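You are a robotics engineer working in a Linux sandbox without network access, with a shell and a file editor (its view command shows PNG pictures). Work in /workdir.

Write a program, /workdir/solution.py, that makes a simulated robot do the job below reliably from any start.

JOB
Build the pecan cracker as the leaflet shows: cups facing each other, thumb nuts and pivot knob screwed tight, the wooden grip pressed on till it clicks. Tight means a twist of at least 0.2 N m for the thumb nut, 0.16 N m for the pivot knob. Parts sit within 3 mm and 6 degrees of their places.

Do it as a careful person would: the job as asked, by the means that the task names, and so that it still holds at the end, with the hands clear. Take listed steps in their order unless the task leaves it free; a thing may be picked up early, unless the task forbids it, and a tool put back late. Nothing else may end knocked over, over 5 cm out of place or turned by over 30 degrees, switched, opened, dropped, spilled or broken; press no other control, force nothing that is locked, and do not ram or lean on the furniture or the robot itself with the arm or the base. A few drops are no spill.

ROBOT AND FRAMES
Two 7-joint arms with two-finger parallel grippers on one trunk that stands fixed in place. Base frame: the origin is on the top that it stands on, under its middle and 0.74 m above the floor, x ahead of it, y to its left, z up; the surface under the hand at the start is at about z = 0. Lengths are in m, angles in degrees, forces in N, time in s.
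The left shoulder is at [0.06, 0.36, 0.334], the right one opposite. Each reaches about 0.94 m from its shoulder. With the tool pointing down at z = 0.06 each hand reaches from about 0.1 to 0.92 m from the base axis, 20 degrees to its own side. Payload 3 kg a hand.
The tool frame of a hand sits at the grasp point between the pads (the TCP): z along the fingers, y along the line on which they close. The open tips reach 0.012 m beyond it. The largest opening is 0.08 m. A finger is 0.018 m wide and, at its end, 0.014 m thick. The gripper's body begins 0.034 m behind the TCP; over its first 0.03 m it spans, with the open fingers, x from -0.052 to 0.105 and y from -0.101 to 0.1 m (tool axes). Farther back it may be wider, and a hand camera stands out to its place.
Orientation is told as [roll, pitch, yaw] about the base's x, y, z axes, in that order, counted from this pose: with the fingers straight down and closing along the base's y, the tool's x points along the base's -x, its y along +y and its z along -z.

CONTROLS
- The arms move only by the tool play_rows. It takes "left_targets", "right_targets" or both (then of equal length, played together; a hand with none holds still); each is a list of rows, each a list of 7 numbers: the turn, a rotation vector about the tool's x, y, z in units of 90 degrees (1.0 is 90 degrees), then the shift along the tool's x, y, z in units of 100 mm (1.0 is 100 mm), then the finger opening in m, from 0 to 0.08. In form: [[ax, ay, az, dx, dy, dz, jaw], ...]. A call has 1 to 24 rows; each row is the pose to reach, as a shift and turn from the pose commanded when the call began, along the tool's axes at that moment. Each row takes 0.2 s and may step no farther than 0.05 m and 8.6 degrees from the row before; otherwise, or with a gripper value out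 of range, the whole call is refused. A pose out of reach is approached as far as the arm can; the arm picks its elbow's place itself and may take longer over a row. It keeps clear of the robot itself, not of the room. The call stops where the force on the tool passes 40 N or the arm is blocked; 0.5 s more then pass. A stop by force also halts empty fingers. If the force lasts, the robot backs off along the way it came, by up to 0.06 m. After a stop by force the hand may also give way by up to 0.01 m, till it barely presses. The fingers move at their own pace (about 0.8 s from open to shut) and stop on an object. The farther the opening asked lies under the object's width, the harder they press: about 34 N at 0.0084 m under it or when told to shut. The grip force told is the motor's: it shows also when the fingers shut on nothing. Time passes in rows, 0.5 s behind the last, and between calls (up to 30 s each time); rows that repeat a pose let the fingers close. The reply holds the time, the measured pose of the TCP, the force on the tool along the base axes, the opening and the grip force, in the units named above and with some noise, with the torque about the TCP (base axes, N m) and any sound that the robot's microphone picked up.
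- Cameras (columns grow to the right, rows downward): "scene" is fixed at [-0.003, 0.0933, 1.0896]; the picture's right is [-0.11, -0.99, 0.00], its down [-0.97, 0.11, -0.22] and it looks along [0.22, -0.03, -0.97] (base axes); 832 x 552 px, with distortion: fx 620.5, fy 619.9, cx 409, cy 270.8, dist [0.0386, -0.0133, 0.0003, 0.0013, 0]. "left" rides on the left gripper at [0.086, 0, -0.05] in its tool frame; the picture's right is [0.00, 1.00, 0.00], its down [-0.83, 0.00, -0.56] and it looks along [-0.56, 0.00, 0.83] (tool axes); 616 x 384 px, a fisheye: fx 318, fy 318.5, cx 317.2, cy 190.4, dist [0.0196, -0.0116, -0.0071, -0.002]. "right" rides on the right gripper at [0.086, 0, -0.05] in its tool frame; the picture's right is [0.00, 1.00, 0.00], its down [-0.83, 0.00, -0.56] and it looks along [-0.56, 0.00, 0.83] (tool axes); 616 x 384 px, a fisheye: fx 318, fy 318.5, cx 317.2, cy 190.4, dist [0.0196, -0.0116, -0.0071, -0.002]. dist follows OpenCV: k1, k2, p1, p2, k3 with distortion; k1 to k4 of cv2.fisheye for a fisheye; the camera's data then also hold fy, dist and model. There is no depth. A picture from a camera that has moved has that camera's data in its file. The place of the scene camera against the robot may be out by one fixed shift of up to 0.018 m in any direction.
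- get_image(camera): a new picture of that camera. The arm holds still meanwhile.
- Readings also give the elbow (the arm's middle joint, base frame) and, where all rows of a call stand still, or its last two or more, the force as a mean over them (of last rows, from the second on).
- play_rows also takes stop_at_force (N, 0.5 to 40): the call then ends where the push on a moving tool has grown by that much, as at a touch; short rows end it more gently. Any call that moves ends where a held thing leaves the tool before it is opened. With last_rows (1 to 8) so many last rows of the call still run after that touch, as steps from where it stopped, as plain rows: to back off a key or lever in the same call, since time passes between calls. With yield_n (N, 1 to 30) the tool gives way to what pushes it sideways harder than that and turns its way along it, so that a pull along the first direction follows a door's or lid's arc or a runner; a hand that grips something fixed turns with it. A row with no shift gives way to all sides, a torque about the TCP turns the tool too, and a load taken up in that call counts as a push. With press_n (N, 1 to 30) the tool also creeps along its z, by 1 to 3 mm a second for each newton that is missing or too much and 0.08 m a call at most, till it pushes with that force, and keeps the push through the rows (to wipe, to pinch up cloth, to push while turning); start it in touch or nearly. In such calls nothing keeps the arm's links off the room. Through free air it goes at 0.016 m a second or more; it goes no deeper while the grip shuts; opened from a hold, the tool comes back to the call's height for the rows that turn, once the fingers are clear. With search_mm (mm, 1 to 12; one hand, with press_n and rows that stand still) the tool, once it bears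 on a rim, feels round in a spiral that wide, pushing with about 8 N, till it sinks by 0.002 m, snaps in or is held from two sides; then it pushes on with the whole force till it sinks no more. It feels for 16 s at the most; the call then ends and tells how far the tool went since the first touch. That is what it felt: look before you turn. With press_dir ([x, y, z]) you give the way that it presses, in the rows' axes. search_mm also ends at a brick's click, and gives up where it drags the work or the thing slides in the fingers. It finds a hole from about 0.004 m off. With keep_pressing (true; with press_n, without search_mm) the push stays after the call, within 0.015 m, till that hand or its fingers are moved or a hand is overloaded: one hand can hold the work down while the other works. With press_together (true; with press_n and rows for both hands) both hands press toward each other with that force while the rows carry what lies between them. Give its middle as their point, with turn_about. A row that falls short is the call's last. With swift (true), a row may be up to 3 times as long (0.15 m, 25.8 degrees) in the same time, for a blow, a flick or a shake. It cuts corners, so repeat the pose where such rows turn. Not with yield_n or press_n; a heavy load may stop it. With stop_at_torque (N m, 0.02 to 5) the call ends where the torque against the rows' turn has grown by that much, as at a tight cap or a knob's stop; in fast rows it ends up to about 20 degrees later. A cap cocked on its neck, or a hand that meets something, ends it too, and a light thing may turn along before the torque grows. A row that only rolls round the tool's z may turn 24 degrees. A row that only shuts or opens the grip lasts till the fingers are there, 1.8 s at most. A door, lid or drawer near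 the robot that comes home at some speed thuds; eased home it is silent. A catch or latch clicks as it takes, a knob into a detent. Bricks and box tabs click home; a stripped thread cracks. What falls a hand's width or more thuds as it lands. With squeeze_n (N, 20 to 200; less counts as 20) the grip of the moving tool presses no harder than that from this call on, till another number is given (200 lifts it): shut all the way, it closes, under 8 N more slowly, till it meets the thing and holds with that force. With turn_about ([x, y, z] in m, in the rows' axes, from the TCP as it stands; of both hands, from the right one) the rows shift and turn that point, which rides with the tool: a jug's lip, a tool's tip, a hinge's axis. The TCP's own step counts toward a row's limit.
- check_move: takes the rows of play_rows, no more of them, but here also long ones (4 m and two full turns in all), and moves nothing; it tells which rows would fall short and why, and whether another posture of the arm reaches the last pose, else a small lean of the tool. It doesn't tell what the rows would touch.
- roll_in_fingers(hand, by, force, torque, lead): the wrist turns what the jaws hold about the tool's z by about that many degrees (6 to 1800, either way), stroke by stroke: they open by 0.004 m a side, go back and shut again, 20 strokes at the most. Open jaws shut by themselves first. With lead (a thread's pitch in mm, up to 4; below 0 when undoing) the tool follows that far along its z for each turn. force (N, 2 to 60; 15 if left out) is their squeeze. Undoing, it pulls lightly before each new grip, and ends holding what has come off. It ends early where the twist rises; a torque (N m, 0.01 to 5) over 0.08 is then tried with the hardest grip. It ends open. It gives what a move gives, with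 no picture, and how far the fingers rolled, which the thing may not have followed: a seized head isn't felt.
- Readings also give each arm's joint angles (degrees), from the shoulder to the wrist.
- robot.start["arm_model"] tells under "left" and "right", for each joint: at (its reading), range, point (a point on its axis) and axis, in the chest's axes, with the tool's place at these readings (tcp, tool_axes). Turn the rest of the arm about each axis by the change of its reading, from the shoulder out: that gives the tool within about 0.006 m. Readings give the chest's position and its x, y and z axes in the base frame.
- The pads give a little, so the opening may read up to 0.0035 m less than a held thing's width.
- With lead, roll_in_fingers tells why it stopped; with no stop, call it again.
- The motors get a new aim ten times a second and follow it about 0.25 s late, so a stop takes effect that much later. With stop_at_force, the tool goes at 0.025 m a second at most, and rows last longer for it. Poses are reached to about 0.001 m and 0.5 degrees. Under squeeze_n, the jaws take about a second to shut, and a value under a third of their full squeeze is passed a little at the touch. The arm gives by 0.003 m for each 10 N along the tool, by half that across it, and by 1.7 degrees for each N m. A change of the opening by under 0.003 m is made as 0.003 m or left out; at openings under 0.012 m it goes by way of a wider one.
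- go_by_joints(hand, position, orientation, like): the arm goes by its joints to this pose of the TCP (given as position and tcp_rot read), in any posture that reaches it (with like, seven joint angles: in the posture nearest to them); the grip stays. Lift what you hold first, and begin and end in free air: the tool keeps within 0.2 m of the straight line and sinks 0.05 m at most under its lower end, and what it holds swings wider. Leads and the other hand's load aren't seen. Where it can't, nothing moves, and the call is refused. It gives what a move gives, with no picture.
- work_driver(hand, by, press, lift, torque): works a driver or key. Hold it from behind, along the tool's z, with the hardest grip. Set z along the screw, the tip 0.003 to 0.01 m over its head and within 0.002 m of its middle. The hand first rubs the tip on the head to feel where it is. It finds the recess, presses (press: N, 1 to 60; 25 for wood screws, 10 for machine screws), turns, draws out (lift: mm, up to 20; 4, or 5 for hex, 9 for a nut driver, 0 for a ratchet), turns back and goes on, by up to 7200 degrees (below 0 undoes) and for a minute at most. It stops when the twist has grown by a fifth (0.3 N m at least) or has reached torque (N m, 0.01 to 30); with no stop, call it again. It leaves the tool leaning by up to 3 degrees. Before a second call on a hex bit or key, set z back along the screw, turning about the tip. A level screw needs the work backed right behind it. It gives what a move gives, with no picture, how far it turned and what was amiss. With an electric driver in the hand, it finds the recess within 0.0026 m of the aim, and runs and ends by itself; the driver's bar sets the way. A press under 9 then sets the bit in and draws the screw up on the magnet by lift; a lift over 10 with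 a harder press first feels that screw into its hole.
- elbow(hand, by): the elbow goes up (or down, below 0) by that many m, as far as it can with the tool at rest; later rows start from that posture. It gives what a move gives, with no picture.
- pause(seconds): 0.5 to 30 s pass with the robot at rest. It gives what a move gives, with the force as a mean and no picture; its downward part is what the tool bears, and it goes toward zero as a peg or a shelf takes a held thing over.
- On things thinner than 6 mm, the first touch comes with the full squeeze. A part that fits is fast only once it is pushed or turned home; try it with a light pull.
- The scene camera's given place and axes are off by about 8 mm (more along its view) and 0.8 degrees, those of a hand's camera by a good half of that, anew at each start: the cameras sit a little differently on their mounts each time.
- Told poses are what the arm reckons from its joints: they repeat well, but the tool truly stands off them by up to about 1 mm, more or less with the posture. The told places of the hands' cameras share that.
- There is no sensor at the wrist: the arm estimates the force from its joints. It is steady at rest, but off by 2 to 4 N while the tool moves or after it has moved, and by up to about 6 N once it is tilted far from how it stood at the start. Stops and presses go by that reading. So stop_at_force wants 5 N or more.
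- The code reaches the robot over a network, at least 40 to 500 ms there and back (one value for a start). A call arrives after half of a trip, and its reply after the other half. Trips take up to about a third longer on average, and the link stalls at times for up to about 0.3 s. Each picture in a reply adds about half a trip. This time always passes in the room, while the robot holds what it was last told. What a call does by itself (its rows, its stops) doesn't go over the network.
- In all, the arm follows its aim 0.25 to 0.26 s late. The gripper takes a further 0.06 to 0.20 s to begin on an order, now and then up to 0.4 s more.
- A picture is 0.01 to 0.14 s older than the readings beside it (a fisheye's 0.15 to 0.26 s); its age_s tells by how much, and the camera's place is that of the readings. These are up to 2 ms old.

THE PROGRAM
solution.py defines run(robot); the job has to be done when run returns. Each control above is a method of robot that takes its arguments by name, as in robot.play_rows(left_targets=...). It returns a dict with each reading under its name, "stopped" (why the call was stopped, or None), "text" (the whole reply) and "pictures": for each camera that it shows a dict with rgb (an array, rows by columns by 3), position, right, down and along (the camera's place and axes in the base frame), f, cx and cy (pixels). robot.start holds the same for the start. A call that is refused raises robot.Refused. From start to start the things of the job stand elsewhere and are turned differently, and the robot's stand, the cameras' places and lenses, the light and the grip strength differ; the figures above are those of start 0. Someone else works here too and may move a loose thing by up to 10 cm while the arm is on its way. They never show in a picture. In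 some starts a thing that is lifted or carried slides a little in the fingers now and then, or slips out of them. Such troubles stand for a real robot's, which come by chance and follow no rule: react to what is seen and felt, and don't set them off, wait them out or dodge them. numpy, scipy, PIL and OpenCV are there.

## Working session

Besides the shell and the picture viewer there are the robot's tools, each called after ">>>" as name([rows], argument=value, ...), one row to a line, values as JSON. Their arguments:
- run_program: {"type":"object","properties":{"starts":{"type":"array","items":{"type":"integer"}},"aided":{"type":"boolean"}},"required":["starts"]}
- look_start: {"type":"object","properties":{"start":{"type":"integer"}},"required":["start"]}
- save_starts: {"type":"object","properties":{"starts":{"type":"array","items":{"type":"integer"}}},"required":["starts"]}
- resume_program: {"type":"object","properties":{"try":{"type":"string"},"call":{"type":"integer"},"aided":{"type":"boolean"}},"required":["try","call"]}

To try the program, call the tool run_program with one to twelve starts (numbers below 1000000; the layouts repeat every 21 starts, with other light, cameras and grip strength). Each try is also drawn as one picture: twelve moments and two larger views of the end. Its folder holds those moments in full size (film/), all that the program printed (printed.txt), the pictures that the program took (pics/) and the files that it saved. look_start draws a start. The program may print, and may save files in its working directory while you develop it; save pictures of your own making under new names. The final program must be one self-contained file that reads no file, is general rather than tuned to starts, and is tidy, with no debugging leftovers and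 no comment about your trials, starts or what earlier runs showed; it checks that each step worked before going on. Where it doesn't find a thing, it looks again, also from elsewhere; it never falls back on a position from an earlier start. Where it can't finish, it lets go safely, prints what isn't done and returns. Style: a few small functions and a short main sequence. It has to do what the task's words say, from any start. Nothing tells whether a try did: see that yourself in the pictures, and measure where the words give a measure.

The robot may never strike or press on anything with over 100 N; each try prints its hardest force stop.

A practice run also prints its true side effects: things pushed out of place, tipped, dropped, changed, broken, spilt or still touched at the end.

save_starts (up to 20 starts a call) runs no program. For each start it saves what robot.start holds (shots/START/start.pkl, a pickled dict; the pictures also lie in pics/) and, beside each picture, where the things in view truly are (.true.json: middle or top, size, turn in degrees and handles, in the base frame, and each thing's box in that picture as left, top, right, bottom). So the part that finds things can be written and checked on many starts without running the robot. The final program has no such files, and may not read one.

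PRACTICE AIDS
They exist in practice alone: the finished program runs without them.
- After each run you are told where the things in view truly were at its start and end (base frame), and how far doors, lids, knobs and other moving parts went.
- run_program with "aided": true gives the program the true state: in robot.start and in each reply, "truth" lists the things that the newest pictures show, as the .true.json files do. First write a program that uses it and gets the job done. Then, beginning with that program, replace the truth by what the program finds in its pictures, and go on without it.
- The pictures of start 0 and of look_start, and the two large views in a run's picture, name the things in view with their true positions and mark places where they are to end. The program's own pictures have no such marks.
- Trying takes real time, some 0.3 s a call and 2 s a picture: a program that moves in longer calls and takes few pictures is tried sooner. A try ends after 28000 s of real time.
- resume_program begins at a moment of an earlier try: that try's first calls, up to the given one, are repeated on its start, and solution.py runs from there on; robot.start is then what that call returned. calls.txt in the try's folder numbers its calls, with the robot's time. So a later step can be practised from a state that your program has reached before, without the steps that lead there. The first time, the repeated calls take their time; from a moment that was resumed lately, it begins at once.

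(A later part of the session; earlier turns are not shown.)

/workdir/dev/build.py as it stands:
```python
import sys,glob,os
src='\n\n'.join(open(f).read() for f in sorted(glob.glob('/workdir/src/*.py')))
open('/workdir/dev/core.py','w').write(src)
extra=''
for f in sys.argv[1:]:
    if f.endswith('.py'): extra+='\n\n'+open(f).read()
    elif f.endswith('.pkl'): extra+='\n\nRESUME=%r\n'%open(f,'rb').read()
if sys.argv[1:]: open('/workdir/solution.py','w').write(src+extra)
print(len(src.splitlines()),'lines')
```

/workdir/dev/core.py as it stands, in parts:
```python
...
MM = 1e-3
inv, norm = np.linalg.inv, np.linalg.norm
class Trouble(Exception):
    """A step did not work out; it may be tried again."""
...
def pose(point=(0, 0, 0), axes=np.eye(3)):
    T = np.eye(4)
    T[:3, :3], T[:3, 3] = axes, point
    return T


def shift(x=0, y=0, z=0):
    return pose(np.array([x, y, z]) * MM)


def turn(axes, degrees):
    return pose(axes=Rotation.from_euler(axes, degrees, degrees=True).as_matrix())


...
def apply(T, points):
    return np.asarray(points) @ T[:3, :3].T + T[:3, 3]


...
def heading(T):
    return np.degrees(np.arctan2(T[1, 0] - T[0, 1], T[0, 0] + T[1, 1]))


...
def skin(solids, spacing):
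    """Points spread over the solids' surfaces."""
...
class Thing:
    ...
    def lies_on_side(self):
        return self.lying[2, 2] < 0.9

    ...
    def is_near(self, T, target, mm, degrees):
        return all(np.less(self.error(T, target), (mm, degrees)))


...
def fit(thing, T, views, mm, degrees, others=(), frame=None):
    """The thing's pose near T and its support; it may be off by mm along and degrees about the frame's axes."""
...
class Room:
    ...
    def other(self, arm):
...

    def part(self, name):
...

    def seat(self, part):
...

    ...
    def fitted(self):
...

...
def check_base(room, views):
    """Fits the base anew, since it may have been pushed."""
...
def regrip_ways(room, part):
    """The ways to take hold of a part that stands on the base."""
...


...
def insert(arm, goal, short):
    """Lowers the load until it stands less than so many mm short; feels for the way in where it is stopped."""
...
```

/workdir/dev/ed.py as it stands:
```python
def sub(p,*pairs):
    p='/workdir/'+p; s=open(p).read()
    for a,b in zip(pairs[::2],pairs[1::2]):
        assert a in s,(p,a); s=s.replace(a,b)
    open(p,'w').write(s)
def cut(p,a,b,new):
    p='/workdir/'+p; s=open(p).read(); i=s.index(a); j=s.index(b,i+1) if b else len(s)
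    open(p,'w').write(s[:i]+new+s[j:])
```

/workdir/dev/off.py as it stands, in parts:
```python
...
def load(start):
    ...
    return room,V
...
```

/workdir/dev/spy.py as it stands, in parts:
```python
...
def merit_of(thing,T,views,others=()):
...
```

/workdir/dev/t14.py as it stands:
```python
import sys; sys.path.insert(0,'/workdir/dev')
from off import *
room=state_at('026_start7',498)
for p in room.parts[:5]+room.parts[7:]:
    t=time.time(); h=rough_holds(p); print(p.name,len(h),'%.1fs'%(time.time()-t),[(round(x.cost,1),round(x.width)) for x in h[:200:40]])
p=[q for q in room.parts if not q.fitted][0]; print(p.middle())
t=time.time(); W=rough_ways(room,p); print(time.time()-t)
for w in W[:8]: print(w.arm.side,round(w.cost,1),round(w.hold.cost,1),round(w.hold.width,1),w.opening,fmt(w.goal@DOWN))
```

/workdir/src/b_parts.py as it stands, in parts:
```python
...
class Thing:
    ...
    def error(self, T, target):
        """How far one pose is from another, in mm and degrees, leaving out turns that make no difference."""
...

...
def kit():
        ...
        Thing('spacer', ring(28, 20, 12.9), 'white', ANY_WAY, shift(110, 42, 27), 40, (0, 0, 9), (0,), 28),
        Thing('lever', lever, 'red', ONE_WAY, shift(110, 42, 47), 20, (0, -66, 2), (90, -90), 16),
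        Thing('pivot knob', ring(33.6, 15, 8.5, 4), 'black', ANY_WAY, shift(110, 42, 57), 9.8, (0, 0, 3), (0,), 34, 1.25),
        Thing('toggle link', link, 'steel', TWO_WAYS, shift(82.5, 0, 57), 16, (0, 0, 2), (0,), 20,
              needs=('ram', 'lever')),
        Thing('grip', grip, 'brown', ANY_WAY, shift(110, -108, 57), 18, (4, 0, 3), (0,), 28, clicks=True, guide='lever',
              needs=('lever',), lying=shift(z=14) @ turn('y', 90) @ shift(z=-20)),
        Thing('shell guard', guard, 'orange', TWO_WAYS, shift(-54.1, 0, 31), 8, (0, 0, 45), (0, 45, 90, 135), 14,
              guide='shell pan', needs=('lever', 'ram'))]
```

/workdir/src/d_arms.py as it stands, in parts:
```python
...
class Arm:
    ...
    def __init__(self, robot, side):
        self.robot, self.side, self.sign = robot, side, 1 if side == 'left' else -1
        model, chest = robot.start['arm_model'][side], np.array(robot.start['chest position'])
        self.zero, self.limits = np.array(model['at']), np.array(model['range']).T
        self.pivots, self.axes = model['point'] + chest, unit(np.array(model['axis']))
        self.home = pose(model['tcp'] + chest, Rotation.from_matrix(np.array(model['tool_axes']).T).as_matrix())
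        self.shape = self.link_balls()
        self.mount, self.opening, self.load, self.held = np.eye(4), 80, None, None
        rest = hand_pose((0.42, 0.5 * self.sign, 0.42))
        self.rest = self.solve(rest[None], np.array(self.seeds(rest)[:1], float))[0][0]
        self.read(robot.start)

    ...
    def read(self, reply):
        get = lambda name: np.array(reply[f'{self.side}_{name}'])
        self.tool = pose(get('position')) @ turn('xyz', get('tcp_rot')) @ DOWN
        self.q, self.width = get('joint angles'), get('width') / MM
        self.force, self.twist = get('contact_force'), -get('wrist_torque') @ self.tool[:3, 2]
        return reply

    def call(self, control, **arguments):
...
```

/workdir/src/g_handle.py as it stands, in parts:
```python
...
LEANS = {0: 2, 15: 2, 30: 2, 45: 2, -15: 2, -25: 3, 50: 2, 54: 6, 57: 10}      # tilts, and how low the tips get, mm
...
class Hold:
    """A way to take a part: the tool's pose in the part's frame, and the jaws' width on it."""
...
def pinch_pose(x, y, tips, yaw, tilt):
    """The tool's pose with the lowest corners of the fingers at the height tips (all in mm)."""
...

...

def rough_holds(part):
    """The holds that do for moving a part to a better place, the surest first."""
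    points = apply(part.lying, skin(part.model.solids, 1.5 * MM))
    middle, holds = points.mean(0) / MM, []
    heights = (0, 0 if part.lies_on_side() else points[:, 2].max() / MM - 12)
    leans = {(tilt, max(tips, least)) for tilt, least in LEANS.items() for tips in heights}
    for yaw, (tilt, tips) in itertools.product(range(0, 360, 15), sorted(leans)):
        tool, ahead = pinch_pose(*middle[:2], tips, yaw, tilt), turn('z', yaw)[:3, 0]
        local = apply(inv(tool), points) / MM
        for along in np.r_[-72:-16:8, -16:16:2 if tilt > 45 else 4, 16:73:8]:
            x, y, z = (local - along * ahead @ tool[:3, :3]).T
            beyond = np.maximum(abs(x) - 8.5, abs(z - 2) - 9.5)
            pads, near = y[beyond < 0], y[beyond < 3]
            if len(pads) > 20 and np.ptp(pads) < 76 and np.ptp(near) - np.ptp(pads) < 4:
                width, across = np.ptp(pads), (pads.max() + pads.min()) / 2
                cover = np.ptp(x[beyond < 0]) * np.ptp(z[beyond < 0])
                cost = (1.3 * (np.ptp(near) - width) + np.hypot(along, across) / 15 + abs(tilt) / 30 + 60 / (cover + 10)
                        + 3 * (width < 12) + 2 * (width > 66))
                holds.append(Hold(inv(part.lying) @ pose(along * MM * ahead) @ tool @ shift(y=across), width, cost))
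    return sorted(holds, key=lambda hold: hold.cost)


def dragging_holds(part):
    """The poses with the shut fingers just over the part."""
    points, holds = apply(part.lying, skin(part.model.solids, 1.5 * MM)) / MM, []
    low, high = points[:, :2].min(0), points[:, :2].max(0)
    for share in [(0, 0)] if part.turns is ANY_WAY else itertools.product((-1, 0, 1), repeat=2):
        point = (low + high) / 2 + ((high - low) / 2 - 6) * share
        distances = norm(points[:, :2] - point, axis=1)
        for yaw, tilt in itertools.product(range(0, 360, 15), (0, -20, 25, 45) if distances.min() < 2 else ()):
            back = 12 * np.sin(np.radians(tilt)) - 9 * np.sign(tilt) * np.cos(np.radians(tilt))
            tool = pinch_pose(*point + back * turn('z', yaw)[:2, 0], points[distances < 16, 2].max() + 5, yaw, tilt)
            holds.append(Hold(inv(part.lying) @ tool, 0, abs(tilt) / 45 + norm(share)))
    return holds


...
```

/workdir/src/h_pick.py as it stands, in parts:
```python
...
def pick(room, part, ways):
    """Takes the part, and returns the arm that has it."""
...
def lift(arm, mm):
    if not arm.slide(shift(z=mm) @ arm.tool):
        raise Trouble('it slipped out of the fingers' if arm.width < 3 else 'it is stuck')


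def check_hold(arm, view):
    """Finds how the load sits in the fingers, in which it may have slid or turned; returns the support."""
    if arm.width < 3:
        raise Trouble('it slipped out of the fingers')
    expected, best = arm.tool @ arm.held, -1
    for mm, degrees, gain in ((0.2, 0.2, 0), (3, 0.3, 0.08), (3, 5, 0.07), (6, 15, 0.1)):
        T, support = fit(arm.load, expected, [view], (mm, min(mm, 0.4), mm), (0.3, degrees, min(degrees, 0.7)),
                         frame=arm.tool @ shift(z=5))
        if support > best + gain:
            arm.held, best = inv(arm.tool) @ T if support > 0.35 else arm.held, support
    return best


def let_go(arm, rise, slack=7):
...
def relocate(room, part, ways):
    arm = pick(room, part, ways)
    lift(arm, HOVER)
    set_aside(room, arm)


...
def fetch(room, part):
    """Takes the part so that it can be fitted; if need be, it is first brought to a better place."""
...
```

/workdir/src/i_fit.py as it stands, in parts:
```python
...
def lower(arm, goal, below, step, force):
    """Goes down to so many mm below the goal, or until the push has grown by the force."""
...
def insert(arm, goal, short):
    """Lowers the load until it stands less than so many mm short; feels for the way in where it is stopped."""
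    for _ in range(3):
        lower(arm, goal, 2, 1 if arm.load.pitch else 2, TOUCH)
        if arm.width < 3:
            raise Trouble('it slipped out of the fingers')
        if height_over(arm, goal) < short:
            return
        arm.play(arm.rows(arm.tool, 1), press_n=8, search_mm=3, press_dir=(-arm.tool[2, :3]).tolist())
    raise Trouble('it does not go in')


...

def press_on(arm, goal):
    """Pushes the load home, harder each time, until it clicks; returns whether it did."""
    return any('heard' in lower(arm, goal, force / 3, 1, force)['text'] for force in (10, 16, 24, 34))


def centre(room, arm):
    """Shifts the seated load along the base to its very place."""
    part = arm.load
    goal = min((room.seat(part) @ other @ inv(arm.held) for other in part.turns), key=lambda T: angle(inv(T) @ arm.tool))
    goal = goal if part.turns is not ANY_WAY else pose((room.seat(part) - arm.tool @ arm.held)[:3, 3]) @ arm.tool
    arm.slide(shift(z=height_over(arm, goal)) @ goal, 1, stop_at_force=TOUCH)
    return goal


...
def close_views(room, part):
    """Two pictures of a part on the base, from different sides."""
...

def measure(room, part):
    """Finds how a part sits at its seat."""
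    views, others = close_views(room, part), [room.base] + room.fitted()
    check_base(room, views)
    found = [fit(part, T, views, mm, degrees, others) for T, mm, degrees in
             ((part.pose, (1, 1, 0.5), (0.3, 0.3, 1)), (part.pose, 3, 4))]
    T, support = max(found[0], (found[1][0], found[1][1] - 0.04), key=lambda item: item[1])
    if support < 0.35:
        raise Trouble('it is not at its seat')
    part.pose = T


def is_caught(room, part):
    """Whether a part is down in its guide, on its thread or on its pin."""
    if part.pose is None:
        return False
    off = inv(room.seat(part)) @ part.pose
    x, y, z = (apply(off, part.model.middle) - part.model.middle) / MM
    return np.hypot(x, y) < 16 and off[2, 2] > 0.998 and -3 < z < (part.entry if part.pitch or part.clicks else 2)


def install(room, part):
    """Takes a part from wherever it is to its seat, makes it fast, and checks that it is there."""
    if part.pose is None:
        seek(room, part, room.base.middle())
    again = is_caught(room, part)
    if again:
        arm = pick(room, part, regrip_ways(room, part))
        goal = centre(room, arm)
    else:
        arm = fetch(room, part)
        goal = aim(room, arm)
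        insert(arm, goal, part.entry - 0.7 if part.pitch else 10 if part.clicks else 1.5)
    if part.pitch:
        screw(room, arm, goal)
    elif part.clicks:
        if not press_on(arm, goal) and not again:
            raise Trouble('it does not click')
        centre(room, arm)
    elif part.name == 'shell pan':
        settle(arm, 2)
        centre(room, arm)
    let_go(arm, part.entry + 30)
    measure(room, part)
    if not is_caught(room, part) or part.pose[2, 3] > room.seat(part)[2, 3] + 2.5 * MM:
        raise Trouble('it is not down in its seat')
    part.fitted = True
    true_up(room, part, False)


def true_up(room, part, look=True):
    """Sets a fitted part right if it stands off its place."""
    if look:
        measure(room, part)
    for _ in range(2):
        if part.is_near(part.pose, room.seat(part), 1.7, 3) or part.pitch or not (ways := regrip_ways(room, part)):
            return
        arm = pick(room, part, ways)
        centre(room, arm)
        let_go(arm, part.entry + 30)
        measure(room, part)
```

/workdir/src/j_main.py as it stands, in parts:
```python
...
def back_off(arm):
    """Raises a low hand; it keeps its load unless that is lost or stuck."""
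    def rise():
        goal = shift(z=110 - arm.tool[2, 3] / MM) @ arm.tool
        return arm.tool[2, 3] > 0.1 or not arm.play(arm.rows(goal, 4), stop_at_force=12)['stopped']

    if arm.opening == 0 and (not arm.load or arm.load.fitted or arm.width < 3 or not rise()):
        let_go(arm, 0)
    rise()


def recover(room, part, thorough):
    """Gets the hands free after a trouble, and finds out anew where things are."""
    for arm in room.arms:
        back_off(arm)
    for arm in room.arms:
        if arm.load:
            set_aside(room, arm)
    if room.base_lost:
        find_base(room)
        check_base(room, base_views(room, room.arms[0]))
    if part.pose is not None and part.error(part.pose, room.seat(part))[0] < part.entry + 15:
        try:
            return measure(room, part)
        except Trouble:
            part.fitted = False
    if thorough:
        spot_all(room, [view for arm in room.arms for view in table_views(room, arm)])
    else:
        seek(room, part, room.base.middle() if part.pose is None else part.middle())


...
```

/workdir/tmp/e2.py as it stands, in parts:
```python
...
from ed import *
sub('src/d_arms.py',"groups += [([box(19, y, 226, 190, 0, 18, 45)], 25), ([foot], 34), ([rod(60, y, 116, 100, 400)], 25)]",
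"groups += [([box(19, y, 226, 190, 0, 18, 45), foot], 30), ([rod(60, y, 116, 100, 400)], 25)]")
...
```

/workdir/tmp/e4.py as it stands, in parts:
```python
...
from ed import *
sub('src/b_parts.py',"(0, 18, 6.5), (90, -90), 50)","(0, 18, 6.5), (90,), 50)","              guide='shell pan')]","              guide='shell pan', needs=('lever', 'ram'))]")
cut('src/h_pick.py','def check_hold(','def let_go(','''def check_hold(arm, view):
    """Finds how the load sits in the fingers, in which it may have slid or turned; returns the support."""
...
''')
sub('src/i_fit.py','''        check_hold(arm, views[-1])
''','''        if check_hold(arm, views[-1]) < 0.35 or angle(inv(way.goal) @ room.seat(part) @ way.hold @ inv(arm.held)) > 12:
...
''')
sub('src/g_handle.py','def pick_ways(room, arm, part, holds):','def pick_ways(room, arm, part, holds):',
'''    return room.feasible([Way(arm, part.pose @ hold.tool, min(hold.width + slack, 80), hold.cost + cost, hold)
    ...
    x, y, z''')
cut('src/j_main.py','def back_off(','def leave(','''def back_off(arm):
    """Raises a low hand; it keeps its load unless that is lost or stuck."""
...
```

```bash
cd /workdir && export OPENBLAS_NUM_THREADS=1 && python3 - <<'E'
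import sys; sys.path.insert(0,'dev')
from ed import sub,cut
cut('src/g_handle.py',"def rough_holds(part):","def dragging_holds",'''def rough_holds(part):
    """The holds that do for moving a part to a better place, the surest first."""
    points = apply(part.lying, skin(part.model.solids, 1.5 * MM))
    middle, holds = points.mean(0) / MM, []
    heights = (0, 0 if part.lies_on_side() else points[:, 2].max() / MM - 12)
    leans = {(tilt, max(tips, least)) for tilt, least in LEANS.items() for tips in heights}
    for yaw, (tilt, tips) in itertools.product(range(0, 360, 15), sorted(leans)):
        tool, ahead = pinch_pose(*middle[:2], tips, yaw, tilt), turn('z', yaw)[:3, 0]
        (x, y, z), (dx, _, dz) = apply(inv(tool), points).T / MM, ahead @ tool[:3, :3]
        for along in np.r_[-72:-16:8, -16:16:2 if tilt > 45 else 8, 16:73:8]:
            pads, *others = ((abs(x - dx * a) < 8.5) & (abs(z - 2 - dz * a) < 9.5) for a in along + np.r_[0, -3, 3, -11, 11])
            if pads.sum() < 20:
                continue
            width, across = np.ptp(y[pads]), (y[pads].max() + y[pads].min()) / 2
            slant = np.ptp(y[pads | others[0] | others[1]]) - width
            point = width - max(np.ptp(y[pads & other]) if (pads & other).any() else 0 for other in others[2:])
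            if width < 76 and slant < 4:
                cost = (1.3 * slant + 0.3 * point + np.hypot(along, across) / 15 + abs(tilt) / 30
                        + 60 / (np.ptp(x[pads]) * np.ptp(z[pads]) + 10) + 3 * (width < 12) + 2 * (width > 66))
                holds.append(Hold(inv(part.lying) @ pose(along * MM * ahead) @ tool @ shift(y=across), width, cost))
    return sorted(holds, key=lambda hold: hold.cost)


''')
E
python3 dev/build.py; sed -i 's/(round(x.cost,1),round(x.width))/"%.1f:%.0f"%(x.cost,x.width)/; s/h\[:200:40\]/h[:300:25]/' dev/t14.py; python3 dev/t14.py
```

```text
1634 lines
shell pan 1394 1.2s ['0.4:50', '1.4:50', '2.2:50', '2.5:50', '2.8:50', '3.1:50', '3.6:50', '3.9:50', '4.1:52', '4.4:56', '4.5:55', '4.5:56']
anvil 4344 1.3s ['0.2:57', '0.7:40', '0.8:40', '0.9:40', '1.1:57', '1.2:57', '1.2:50', '1.3:52', '1.3:50', '1.4:55', '1.5:50', '1.6:50']
ram 2606 1.1s ['0.2:18', '1.3:18', '2.0:18', '2.2:18', '2.4:18', '2.7:18', '2.8:18', '3.0:18', '3.3:18', '3.5:23', '3.7:22', '4.0:18']
keeper plate 1158 0.5s ['0.6:30', '2.2:30', '2.8:30', '3.4:30', '4.0:33', '4.2:35', '4.5:30', '4.9:35', '5.1:35', '5.1:34', '5.3:34', '5.6:33']
thumb nut 2760 0.6s ['0.6:26', '0.6:26', '0.9:26', '0.9:26', '0.9:26', '0.9:26', '0.9:26', '0.9:26', '0.9:26', '0.9:26', '1.1:26', '1.3:26']
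spacer 3480 0.7s ['0.5:28', '0.6:28', '0.7:28', '0.7:28', '0.8:28', '0.8:28', '0.9:28', '0.9:28', '0.9:28', '0.9:28', '1.0:28', '1.1:28']
lever 3446 1.3s ['0.5:16', '1.5:16', '2.2:16', '2.5:16', '2.8:16', '3.1:16', '3.6:16', '4.0:21', '4.3:16', '4.6:16', '4.7:20', '4.8:32']
pivot knob 3168 0.7s ['0.5:34', '0.5:34', '0.8:34', '0.8:34', '0.8:34', '0.8:34', '0.8:34', '0.8:34', '0.9:34', '0.9:34', '1.1:34', '1.1:34']
toggle link 1341 0.5s ['0.6:20', '2.1:20', '2.7:20', '3.4:25', '3.6:75', '4.0:25', '4.2:24', '4.4:23', '4.5:24', '4.8:20', '5.1:25', '5.2:23']
grip 1997 0.5s ['0.2:28', '0.8:29', '1.1:30', '1.2:39', '1.4:43', '1.6:43', '1.7:30', '1.7:40', '1.8:30', '1.9:28', '2.0:42', '2.0:29']
shell guard 3012 1.4s ['0.6:13', '0.8:13', '0.9:14', '1.2:14', '1.2:14', '1.2:13', '1.4:14', '1.6:14', '1.6:14', '1.7:14', '1.7:14', '1.9:14']
[0.17 0.39 0.01]
11.001733541488647
left 8.1 6.2 22.2 40.17025033688163 [182.4 391.8  20.4] [ 0. 54.  0.]
left 8.7 6.2 23.0 41.02273394225447 [180.4 391.8  20.4] [ 0. 54.  0.]
left 8.7 4.4 24.7 42.727701153000154 [178.4 391.8  20.4] [ 0. 54.  0.]
left 9.5 6.2 22.2 31.17025033688163 [182.4 391.8  20.4] [ 0. 54.  0.]
left 9.7 6.2 23.0 32.02273394225447 [180.4 391.8  20.4] [ 0. 54.  0.]
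left 9.7 4.4 24.7 33.727701153000154 [178.4 391.8  20.4] [ 0. 54.  0.]
```

```bash
cd /workdir && export OPENBLAS_NUM_THREADS=1 && python3 - <<'E'
import sys; sys.path.insert(0,'dev')
from ed import sub,cut
sub('src/g_handle.py',"point = width - max(np.ptp(y[pads & other]) if (pads & other).any() else 0 for other in others[2:])",
"point = width - np.mean([np.ptp(y[pads & other]) for other in others[2:] if (pads & other).any()] or 0)",
"cost = (1.3 * slant + 0.3 * point","cost = (slant ** 2 + 0.4 * point")
E
python3 dev/build.py; python3 dev/t14.py
```

```text
1634 lines
shell pan 1394 1.2s ['0.4:50', '1.4:50', '2.2:50', '2.5:50', '2.8:50', '3.1:50', '4.0:50', '4.2:50', '4.5:56', '4.7:56', '5.0:55', '5.1:55']
anvil 4344 1.3s ['0.2:40', '0.9:40', '1.2:40', '1.4:54', '1.7:54', '1.8:40', '1.9:57', '2.0:55', '2.1:50', '2.1:57', '2.2:40', '2.2:54']
ram 2606 1.2s ['0.2:18', '1.3:18', '2.0:18', '2.2:18', '2.4:18', '2.7:18', '2.8:18', '3.0:18', '3.3:18', '3.6:18', '4.0:18', '4.3:22']
keeper plate 1158 0.5s ['0.6:30', '2.2:30', '2.8:30', '4.0:30', '4.2:31', '4.5:30', '5.2:35', '5.5:35', '5.8:35', '6.4:35', '6.4:34', '7.0:34']
thumb nut 2760 0.7s ['0.6:26', '0.6:26', '1.0:26', '1.0:26', '1.0:26', '1.0:26', '1.4:26', '1.4:26', '1.5:26', '1.9:26', '1.9:26', '1.9:26']
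spacer 3480 0.8s ['0.6:28', '0.7:28', '0.8:28', '0.8:28', '1.0:28', '1.0:28', '1.1:28', '1.2:28', '1.3:28', '1.5:28', '1.7:28', '1.9:28']
lever 3446 1.4s ['0.5:16', '1.5:16', '2.2:16', '2.5:16', '2.8:16', '3.1:16', '3.7:16', '4.1:16', '4.6:21', '5.0:20', '5.2:16', '5.4:8']
pivot knob 3168 0.8s ['0.6:34', '0.6:34', '0.9:34', '0.9:34', '1.0:34', '1.0:34', '1.3:34', '1.3:34', '1.4:34', '1.4:34', '1.8:34', '1.9:34']
toggle link 1341 0.5s ['0.6:20', '2.1:20', '3.1:75', '3.6:20', '4.3:24', '4.6:25', '4.7:25', '4.9:21', '5.3:20', '5.7:25', '6.1:75', '6.5:25']
grip 1997 0.5s ['0.2:39', '1.2:42', '1.5:31', '1.7:30', '2.0:30', '2.0:31', '2.1:39', '2.3:39', '2.3:43', '2.4:42', '2.5:39', '2.5:39']
shell guard 3012 1.5s ['0.7:13', '1.2:13', '1.2:14', '1.2:14', '1.3:14', '1.6:14', '1.6:14', '1.6:14', '1.7:14', '1.7:14', '1.7:13', '2.1:14']
[0.17 0.39 0.01]
12.364847183227539
left 8.4 4.1 24.7 42.727701153000154 [178.4 391.8  20.4] [ 0. 54.  0.]
left 8.7 6.9 22.2 40.17025033688163 [182.4 391.8  20.4] [ 0. 54.  0.]
left 9.4 4.1 24.7 33.727701153000154 [178.4 391.8  20.4] [ 0. 54.  0.]
left 10.1 7.6 23.0 41.02273394225447 [180.4 391.8  20.4] [ 0. 54.  0.]
left 10.2 6.9 22.2 31.17025033688163 [182.4 391.8  20.4] [ 0. 54.  0.]
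left 11.1 7.6 23.0 32.02273394225447 [180.4 391.8  20.4] [ 0. 54.  0.]
```

```bash
cd /workdir && for f in runs/*/log.txt; do grep -H -B1 "left the tool\|check_hold.*slipped" $f | grep ">" | sed 's/log.txt//' | cut -c1-190; done | head -30; for d in runs/0[12]*; do [ -f $d/log.txt ] && echo -n "$(basename $d):$(grep -c '^# [0-9]* pick' $d/log.txt) "; done
```

```text
runs/020_start0/-   fit pivot knob [189] (0.3, 0.5, 0.2) -> 0.80 moved [-0.   0.1 -0. ] [-0.  0. -0.]
runs/020_start0/:    > 190 277s l play_rows 4x[  0.   0. -65.]  @ [172.8 -37.1  77.7] [0.0, 0.2, 131.7] w0.0 F [1.8, 0.7, -1.1] T -0.01 stopped in row 4 (left hand): the held thing left the 
runs/021_start0/-   fit ram [61] (0.3, 0.5, 0.2) -> 0.73 moved [-0.   0.2 -0.1] [0.  0.1 0.1]
runs/021_start0/:    > 62 99s r play_rows 4x[  0.   0. -65.]  @ [143.8  65.6  73.4] [0.0, 0.0, 159.0] w0.0 F [-0.5, 0.0, 0.7] T -0.42 stopped in row 4 (right hand): the held thing left the t
runs/026_start6/-   fit anvil [205] (0.3, 0.5, 0.2) -> 0.67 moved [-0.1  0.4 -0. ] [-0.  0.  0.]
runs/026_start6/:    > 206 423s r play_rows 4x[  0.3   0.1 -65. ]  @ [301.6 235.8  91. ] [-0.1, 0.4, 162.0] w6.1 F [4.2, 1.4, 0.5] T 0.07 [44, 39, 26, 105, -25, 42, -78] stopped in row 4 (ri
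runs/026_start6/-   fit ram [323] (0.3, 0.5, 0.2) -> 0.77 moved [ 0.  -0.4 -0. ] [-0.  0. -0.]
runs/026_start6/:    > 324 639s l play_rows 4x[ -0.5   0.1 -65. ]  @ [164.9  19.1  80.7] [0.1, -0.4, -124.7] w0.0 F [1.0, 0.6, -1.1] T 0.07 [67, 4, 5, 164, -1, 12, -52] stopped in row 4 (lef
runs/026_start6/-    > 1057 2023s l go_by_joints   @ [538.5 418.7 200.1] [-0.1, 0.0, -120.2] w25.0 F [0.0, 1.9, -3.0] T -0.17 [-12, 0, 5, 140, 0, 40, -127] 
runs/026_start6/:    > 1058 2028s l go_by_joints   @ [472.4  79.  126.5] [0.2, -0.1, 15.5] w0.0 F [-0.8, 0.9, -1.1] T -0.07 [66, 14, -30, 137, 14, 31, 40] heard: thud | stopped (left hand): 
012_start0:1 013_start0:2 014_start0:0 015_start0:0 016_start0:2 017_start0:12 018_start0:0 019_start0:2 020_start0:6 021_start0:13 022_start1:13 022_start2:10 022_start3:13 023_start1:15 023_start10:12 023_start2:7 023_start3:6 023_start5:9 023_start8:17 024_start29:0 024_start8:0 025_start8:0 026_start15:34 026_start16:18 026_start19:36 026_start6:19 026_start7:20 026_start8:22 
```

```bash
cd /workdir && grep -n -B14 -A22 "^    > 1058 " runs/026_start6/log.txt | grep -v "look\|File\|fit base" | cut -c1-260; grep -h "^# [0-9]* pick" runs/026_start6/log.txt | tr '\n' ';'; echo;  grep -h "^# [0-9]* pick" runs/021_start0/log.txt runs/020_start0/log.txt| tr '\n' ';'
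```

```text
1333-   fit thumb nut [1047] (4, 4, 0.5) -> 0.64 moved [ 0.1 -0.2 -0.2] [ 0. -0.  0.]
1334-   merit thumb nut 0.64
1335-    > 1048 2008s l play_rows 3x[0.4 0.5 8.6] {'stop_at_force': 8} @ [539.4 419.   71.3] [0.0, 0.0, -119.6] w44.0 F [-1.3, 0.0, 0.6] T -0.09  
1336-    > 1049 2011s l play_rows 15x[-0.2 -0.3 56.5] {'stop_at_force': 8} @ [539.2 419.   15.5] [0.0, 0.0, -120.2] w44.0 F [-0.3, -0.3, -0.2] T 0.02  
1338-   fit thumb nut [1047, 1051] (1.5, 1.5, 0.5) -> 0.75 moved [-0.2 -0.   0.3] [ 0. -0.  0.]
1339-   merit thumb nut 0.69
1340-    > 1052 2014s l play_rows 1x[-0.1 -0.1  0.4] {'stop_at_force': 8} @ [539.2 419.   14.5] [0.0, 0.0, -120.2] w44.0 F [-0.3, 0.4, -0.4] T -0.05  
1341-    > 1053 2016s l play_rows 1x[0. 0. 0.]  @ [539.1 419.   14.6] [0.0, 0.0, -120.2] w25.2 F [-0.4, 0.3, -0.1] T -0.05  
1343-   fit thumb nut [1055] (0.3, 0.5, 0.2) -> 0.83 moved [-0.2 -0.4 -0.1] [0. 0. 0.]
1344-    > 1056 2019s l play_rows 4x[  0.   0. -65.]  @ [538.5 418.7  79.6] [-0.1, -0.1, -120.1] w25.0 F [-0.4, 0.7, -1.8] T -0.11  
1345-# 1056 aim left
1346-    > 1057 2023s l go_by_joints   @ [538.5 418.7 200.1] [-0.1, 0.0, -120.2] w25.0 F [0.0, 1.9, -3.0] T -0.17 [-12, 0, 5, 140, 0, 40, -127] 
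1347:    > 1058 2028s l go_by_joints   @ [472.4  79.  126.5] [0.2, -0.1, 15.5] w0.0 F [-0.8, 0.9, -1.1] T -0.07 [66, 14, -30, 137, 14, 31, 40] heard: thud | stopped (left hand): the held thing left the tool; the commanded pose is now the measured one
1348-    > 1059 2030s l go_by_joints   @ [386.4 -38.5 120.8] [0.3, -0.1, -16.1] w0.0 F [0.6, 1.2, -1.4] T -0.02 [50, 15, 1, 134, -1, 30, 35] 
1350-# 1061 check_hold left
1351-!! TROUBLE in check_hold left : it slipped out of the fingers
1352-!! TROUBLE in aim left : it slipped out of the fingers
1353-!! TROUBLE in install thumb nut : it slipped out of the fingers
1354-# 1061 recover thumb nut
1355-# 1061 let_go left
1356-    > 1062 2033s l play_rows 1x[0. 0. 0.]  @ [386.4 -38.4 120.7] [0.3, -0.1, -16.6] w8.0 F [1.0, 1.7, -1.4] T -0.04  
1357-    > 1063 2034s l play_rows 1x[0. 0. 0.]  @ [386.4 -38.4 120.7] [0.3, -0.1, -16.6] w8.0 F [1.0, 1.6, -1.5] T -0.03  
1358-# 1063 seek thumb nut
1359-    > 1064 2037s l go_by_joints   @ [420.  500.8 420.8] [0.0, 0.0, -0.2] w8.0 F [1.0, 0.1, -1.4] T -0.25 [-22, -31, 0, 136, 0, 75, -22] 
1360-    > 1065 2040s r go_by_joints   @ [ 460.5 -140.9  200. ] [0.0, 34.1, -0.1] w35.5 F [0.2, -0.7, 3.2] T -0.01 [19, 13, 5, 121, 12, 78, 18] 
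1362-   sightings thumb nut [('0.70', [475.0, 82.0, 7.0]), ('0.22', [489.0, -98.0, 7.0]), ('0.14', [307.0, -302.0, 7.0]), ('0.00', [346.0, 138.0, 7.0])] 0.2s
1363-# 1067 install thumb nut
1364-   direct_ways thumb nut 32 [('r', 4.0, 44), ('r', 4.2, 44), ('r', 5.0, 35)] 1.4s
1365-   direct_ways thumb nut 32 [('r', 4.0, 44), ('r', 4.2, 44), ('r', 5.0, 35)] 1.4s
1366-# 1067 pick thumb nut
1367-    > 1068 2051s r go_by_joints   @ [474.4  80.9  80.1] [0.1, 0.0, 28.9] w35.5 F [3.2, 0.0, -0.3] T 0.13 [46, 31, 0, 115, 0, 34, 18] 
1368-    > 1069 2053s r play_rows 1x[-0.  0.  0.]  @ [474.8  81.8  80. ] [0.1, -0.1, 28.9] w43.5 F [2.2, -0.4, 0.9] T 0.11  
# 115 pick shell pan;# 139 pick shell pan;# 175 pick anvil;# 187 pick anvil;# 251 pick anvil;# 288 pick ram;# 309 pick ram;# 330 pick ram;# 362 pick keeper plate;# 405 pick thumb nut;# 444 pick thumb nut;# 469 pick thumb nut;# 546 pick thumb nut;# 847 pick thumb nut;# 876 pick thumb nut;# 907 pick thumb nut;# 1010 pick thumb nut;# 1043 pick thumb nut;# 1067 pick thumb nut;
# 48 pick ram;# 69 pick ram;# 91 pick ram;# 123 pick spacer;# 158 pick lever;# 179 pick lever;# 210 pick pivot knob;# 470 pick toggle link;# 500 pick grip;# 504 pick grip;# 530 pick grip;# 544 pick grip;# 588 pick shell pan;# 48 pick ram;# 70 pick ram;# 99 pick spacer;# 128 pick lever;# 150 pick lever;# 176 pick pivot knob;
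```

```bash
cd /workdir && export OPENBLAS_NUM_THREADS=1 && python3 - <<'E'
import sys; sys.path.insert(0,'dev')
from ed import sub,cut
sub('src/d_arms.py',"self.mount, self.opening, self.load, self.held = np.eye(4), 80, None, None",
"self.mount, self.opening, self.load, self.held, self.snapped = np.eye(4), 80, None, None, False",
"""        self.force, self.twist = get('contact_force'), -get('wrist_torque') @ self.tool[:3, 2]
        return reply
""","""        self.twist = -get('wrist_torque') @ self.tool[:3, 2]
        self.snapped |= 'heard: snap' in reply.get('text', '')
        if self.load and (self.width < 3 or 'left the tool' in (reply['stopped'] or '')):
            self.load.pose, self.load = self.tool @ self.held, None
            raise Trouble('it slipped out of the fingers')
        return reply
""")
sub('src/h_pick.py',"""        raise Trouble('it slipped out of the fingers' if arm.width < 3 else 'it is stuck')""","""        raise Trouble('it is stuck')""",
"""    if arm.width < 3:
        raise Trouble('it slipped out of the fingers')
    expected""","""    expected""")
sub('src/i_fit.py',"""        if arm.width < 3:
            raise Trouble('it slipped out of the fingers')
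        if height_over""","""        if height_over""")
cut('src/i_fit.py',"def press_on","def centre",'''def press_on(arm, goal):
    """Pushes the load home, harder each time, until it has clicked."""
    for force in (10, 16, 24, 34):
        if not arm.snapped:
            lower(arm, goal, force / 3, 1, force)


''')
cut('src/i_fit.py',"def measure","def is_caught",'''def measure(room, part):
    """Finds how a part sits at its seat: level, unless the pictures clearly say otherwise."""
    views, others = close_views(room, part), [room.base] + room.fitted()
    check_base(room, views)
    x, y, z = (inv(room.seat(part)) @ part.pose)[:3, 3]
    upright = pose((*part.pose[:2, 3], room.seat(part)[2, 3] + max(z, 0))) @ turn('z', heading(part.pose))
    fits = [(fit(part, upright, views, mm, degrees, others), doubt)
            for mm, degrees, doubt in (((1, 1, 0.5), (0, 0, 1), 0), (3, (0, 0, 3), 0.03), (3, 4, 0.1))]
    (T, support), _ = max(fits, key=lambda item: item[0][1] - item[1])
    if support < 0.35:
        raise Trouble('it is not at its seat')
    part.pose = shift(z=max(0, room.seat(part)[2, 3] - T[2, 3]) / MM) @ T


'''.replace("""    x, y, z = (inv(room.seat(part)) @ part.pose)[:3, 3]
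    upright = pose((*part.pose[:2, 3], room.seat(part)[2, 3] + max(z, 0))) @ turn""","""    upright = pose(part.pose[:3, 3]) @ turn"""))
sub('src/i_fit.py',"""        arm = fetch(room, part)
""","""        arm = fetch(room, part)
        arm.snapped = False
""","""        if not press_on(arm, goal) and not again:
""","""        press_on(arm, goal)
        if not (arm.snapped or again):
""")
cut('src/i_fit.py',"def true_up","        arm = pick(room, part, ways)\n        centre",'''def stray(room, part):
    """How many mm a fitted part stands aside of its place, at its middle or where it is to guide another."""
    points = [part.model.middle] + [(inv(part.seat) @ other.seat)[:3, 3] for other in room.parts if other.guide == part.name]
    return norm((apply(part.pose, points) - apply(room.seat(part), points))[:, :2], axis=1).max() / MM


def true_up(room, part, look=True):
    """Sets a fitted part right if it stands off its place."""
    if look:
        measure(room, part)
    for attempt in range(4):
        if part.pitch or stray(room, part) < (1.6, 1.9, 2.2, 2.8)[attempt] and part.is_near(part.pose, room.seat(part), 4, 4):
            return
        ways = regrip_ways(room, part)
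        if not ways and part.is_near(part.pose, room.seat(part), 3, 5):
            return
''')
sub('src/i_fit.py',"""        let_go(arm, part.entry + 30)
        measure(room, part)
""","""        let_go(arm, part.entry + 30)
        measure(room, part)
    raise Trouble('it stands off its place')
""")
sub('src/j_main.py',"(not arm.load or arm.load.fitted or arm.width < 3 or not rise())","(not arm.load or arm.load.fitted or not rise())")
E
tail -42 src/i_fit.py
```

```text
        arm.snapped = False
        goal = aim(room, arm)
        insert(arm, goal, part.entry - 0.7 if part.pitch else 10 if part.clicks else 1.5)
    if part.pitch:
        screw(room, arm, goal)
    elif part.clicks:
        press_on(arm, goal)
        if not (arm.snapped or again):
            raise Trouble('it does not click')
        centre(room, arm)
    elif part.name == 'shell pan':
        settle(arm, 2)
        centre(room, arm)
    let_go(arm, part.entry + 30)
    measure(room, part)
    if not is_caught(room, part) or part.pose[2, 3] > room.seat(part)[2, 3] + 2.5 * MM:
        raise Trouble('it is not down in its seat')
    part.fitted = True
    true_up(room, part, False)


def stray(room, part):
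    """How many mm a fitted part stands aside of its place, at its middle or where it is to guide another."""
    points = [part.model.middle] + [(inv(part.seat) @ other.seat)[:3, 3] for other in room.parts if other.guide == part.name]
    return norm((apply(part.pose, points) - apply(room.seat(part), points))[:, :2], axis=1).max() / MM


def true_up(room, part, look=True):
    """Sets a fitted part right if it stands off its place."""
    if look:
        measure(room, part)
    for attempt in range(4):
        if part.pitch or stray(room, part) < (1.6, 1.9, 2.2, 2.8)[attempt] and part.is_near(part.pose, room.seat(part), 4, 4):
            return
        ways = regrip_ways(room, part)
        if not ways and part.is_near(part.pose, room.seat(part), 3, 5):
            return
        arm = pick(room, part, ways)
        centre(room, arm)
        let_go(arm, part.entry + 30)
        measure(room, part)
    raise Trouble('it stands off its place')
```

```bash
cd /workdir && export OPENBLAS_NUM_THREADS=1 && python3 - <<'E'
import sys; sys.path.insert(0,'dev')
from ed import sub,cut
cut('src/i_fit.py',"def measure","def is_caught",'''def measure(room, part):
    """Finds how a part sits at its seat: level and where it was left, unless the pictures clearly say otherwise."""
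    views, others = close_views(room, part), [room.base] + room.fitted()
    check_base(room, views)
    seat = room.seat(part)
    left = seat if part.pose is None else pose(part.pose[:3, 3]) @ turn('z', heading(part.pose))
    fits = [(fit(part, T, views, mm, degrees, others), doubt) for T, mm, degrees, doubt in
            ((left, (1, 1, 0.5), (0, 0, 1), 0), (left, 3, (0, 0, 3), 0.03), (left, 3, 4, 0.1), (seat, 4, (0, 0, 3), 0.1))]
    (T, _), _ = max(fits, key=lambda item: item[0][1] - item[1])
    if merit_of(part, T, views, others) < 0.35:
        raise Trouble('it is not at its seat')
    part.pose = shift(z=max(0, seat[2, 3] - T[2, 3]) / MM) @ T


''')
sub('src/i_fit.py',"""    for attempt in range(4):
        if part.pitch or stray(room, part) < (1.6, 1.9, 2.2, 2.8)[attempt] and part.is_near(part.pose, room.seat(part), 4, 4):
""","""    for limit in (1.6, 1.9, 2.2, 2.8):
        if part.pitch or stray(room, part) < limit and part.is_near(part.pose, room.seat(part), 4, 4):
""")
sub('src/j_main.py',"if part.pose is not None and part.error(","if part.pose is None or part.error(")
sub('src/b_parts.py',"guide='shell pan', needs=('lever', 'ram'))]","guide='shell pan', needs=('ram',))]")
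E
python3 dev/build.py dev/spy.py; (python3 dev/t5.py 0 1 2 3 4 5 6 7 8 9 10 > tmp/dry1.txt 2>&1 &) ; timeout 570 python3 dev/t5.py 11 12 13 14 15 16 17 18 19 20 > tmp/dry2.txt 2>&1; cat tmp/dry1.txt tmp/dry2.txt
```

```text
1650 lines
0 ANVI[r1.5>1.5] RAM[r1.0>2.3] PLAT[r1.9>1.6] plat:r4.4 LEVE[l2.5>1.6] GRIP[r5.2>1.3] GUAR[r2.6>1.7] 127 swings 78s
1 ANVI[r1.8>1.0] RAM[r1.3>1.0] PLAT[l1.3>2.2] NUT[r1.4>4.4] NUT[l4.5>3.1] LEVE[l2.4>0.2] GUAR[l3.0>1.4] 138 swings 76s
2 NUT[r3.4>2.4] NUT[r1.9>2.3] LEVE[l1.7>0.4] KNOB[l1.9>3.1] GRIP[l3.6>0.5] GUAR[l2.3>1.9] 117 swings 89s
3 PAN[r1.4>2.4] PLAT[l5.4>3.1] NUT[r2.8>2.0] NUT[l3.5>2.8] LEVE[l2.0>0.4] GRIP[l2.9>0.5] 127 swings 77s
4 PLAT[l3.1>1.3] SPAC[r2.7>0.6] LEVE[r1.5>0.9] 101 swings 52s
5 ANVI[l2.4>1.3] PLAT[r1.8>1.5] NUT[r2.2>2.4] LEVE[r6.1>0.2] KNOB[l1.6>2.6] 102 swings 79s
6 DRAG-pan[r4.0] DRAG-pan[r1.2] PAN[r3.6>2.5] RAM[r1.1>1.7] LINK[r4.2>0.5] 103 swings 103s
11 ANVI[r2.0>1.0] PLAT[l2.7>2.7] NUT[r1.5>2.4] NUT[r2.0>2.2] GRIP[l2.8>1.0] 109 swings 76s
12 PAN[l3.9>3.1] RAM[r2.9>1.7] SPAC[l1.1>0.2] LEVE[r2.3>0.4] 99 swings 55s
13 PLAT[l1.6>1.8] NUT[r5.0>2.0] NUT[r1.6>2.1] LINK[l4.8>0.4] GRIP[l3.6>1.0] GUAR[r2.9>1.6] 119 swings 95s
14 RAM[l1.3>1.3] PLAT[l2.0>1.6] NUT[l7.3>2.9] SPAC[l2.3>0.6] LEVE[r1.8>0.1] KNOB[r2.3>2.7] GRIP[r3.0>0.8] 133 swings 107s
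15 DRAG-pan[r1.5] PLAT[l4.6>2.3] GUAR[r2.4>0.6] NUT[r4.2>4.1] GRIP[l1.0>0.5] 124 swings 121s
16 PAN[l0.8>2.7] ANVI[l1.1>2.5] RAM[l3.8>1.8] PLAT[r1.5>2.6] NUT[l2.4>2.7] KNOB[l1.3>2.2] GRIP[r3.9>0.7] GUAR[l3.1>5.5] guar:r5.2 143 swings 97s
```

```bash
cd /workdir && pkill -f t5.py; cat tmp/dry1.txt | tail -n +8
```

```text
(no output)
```

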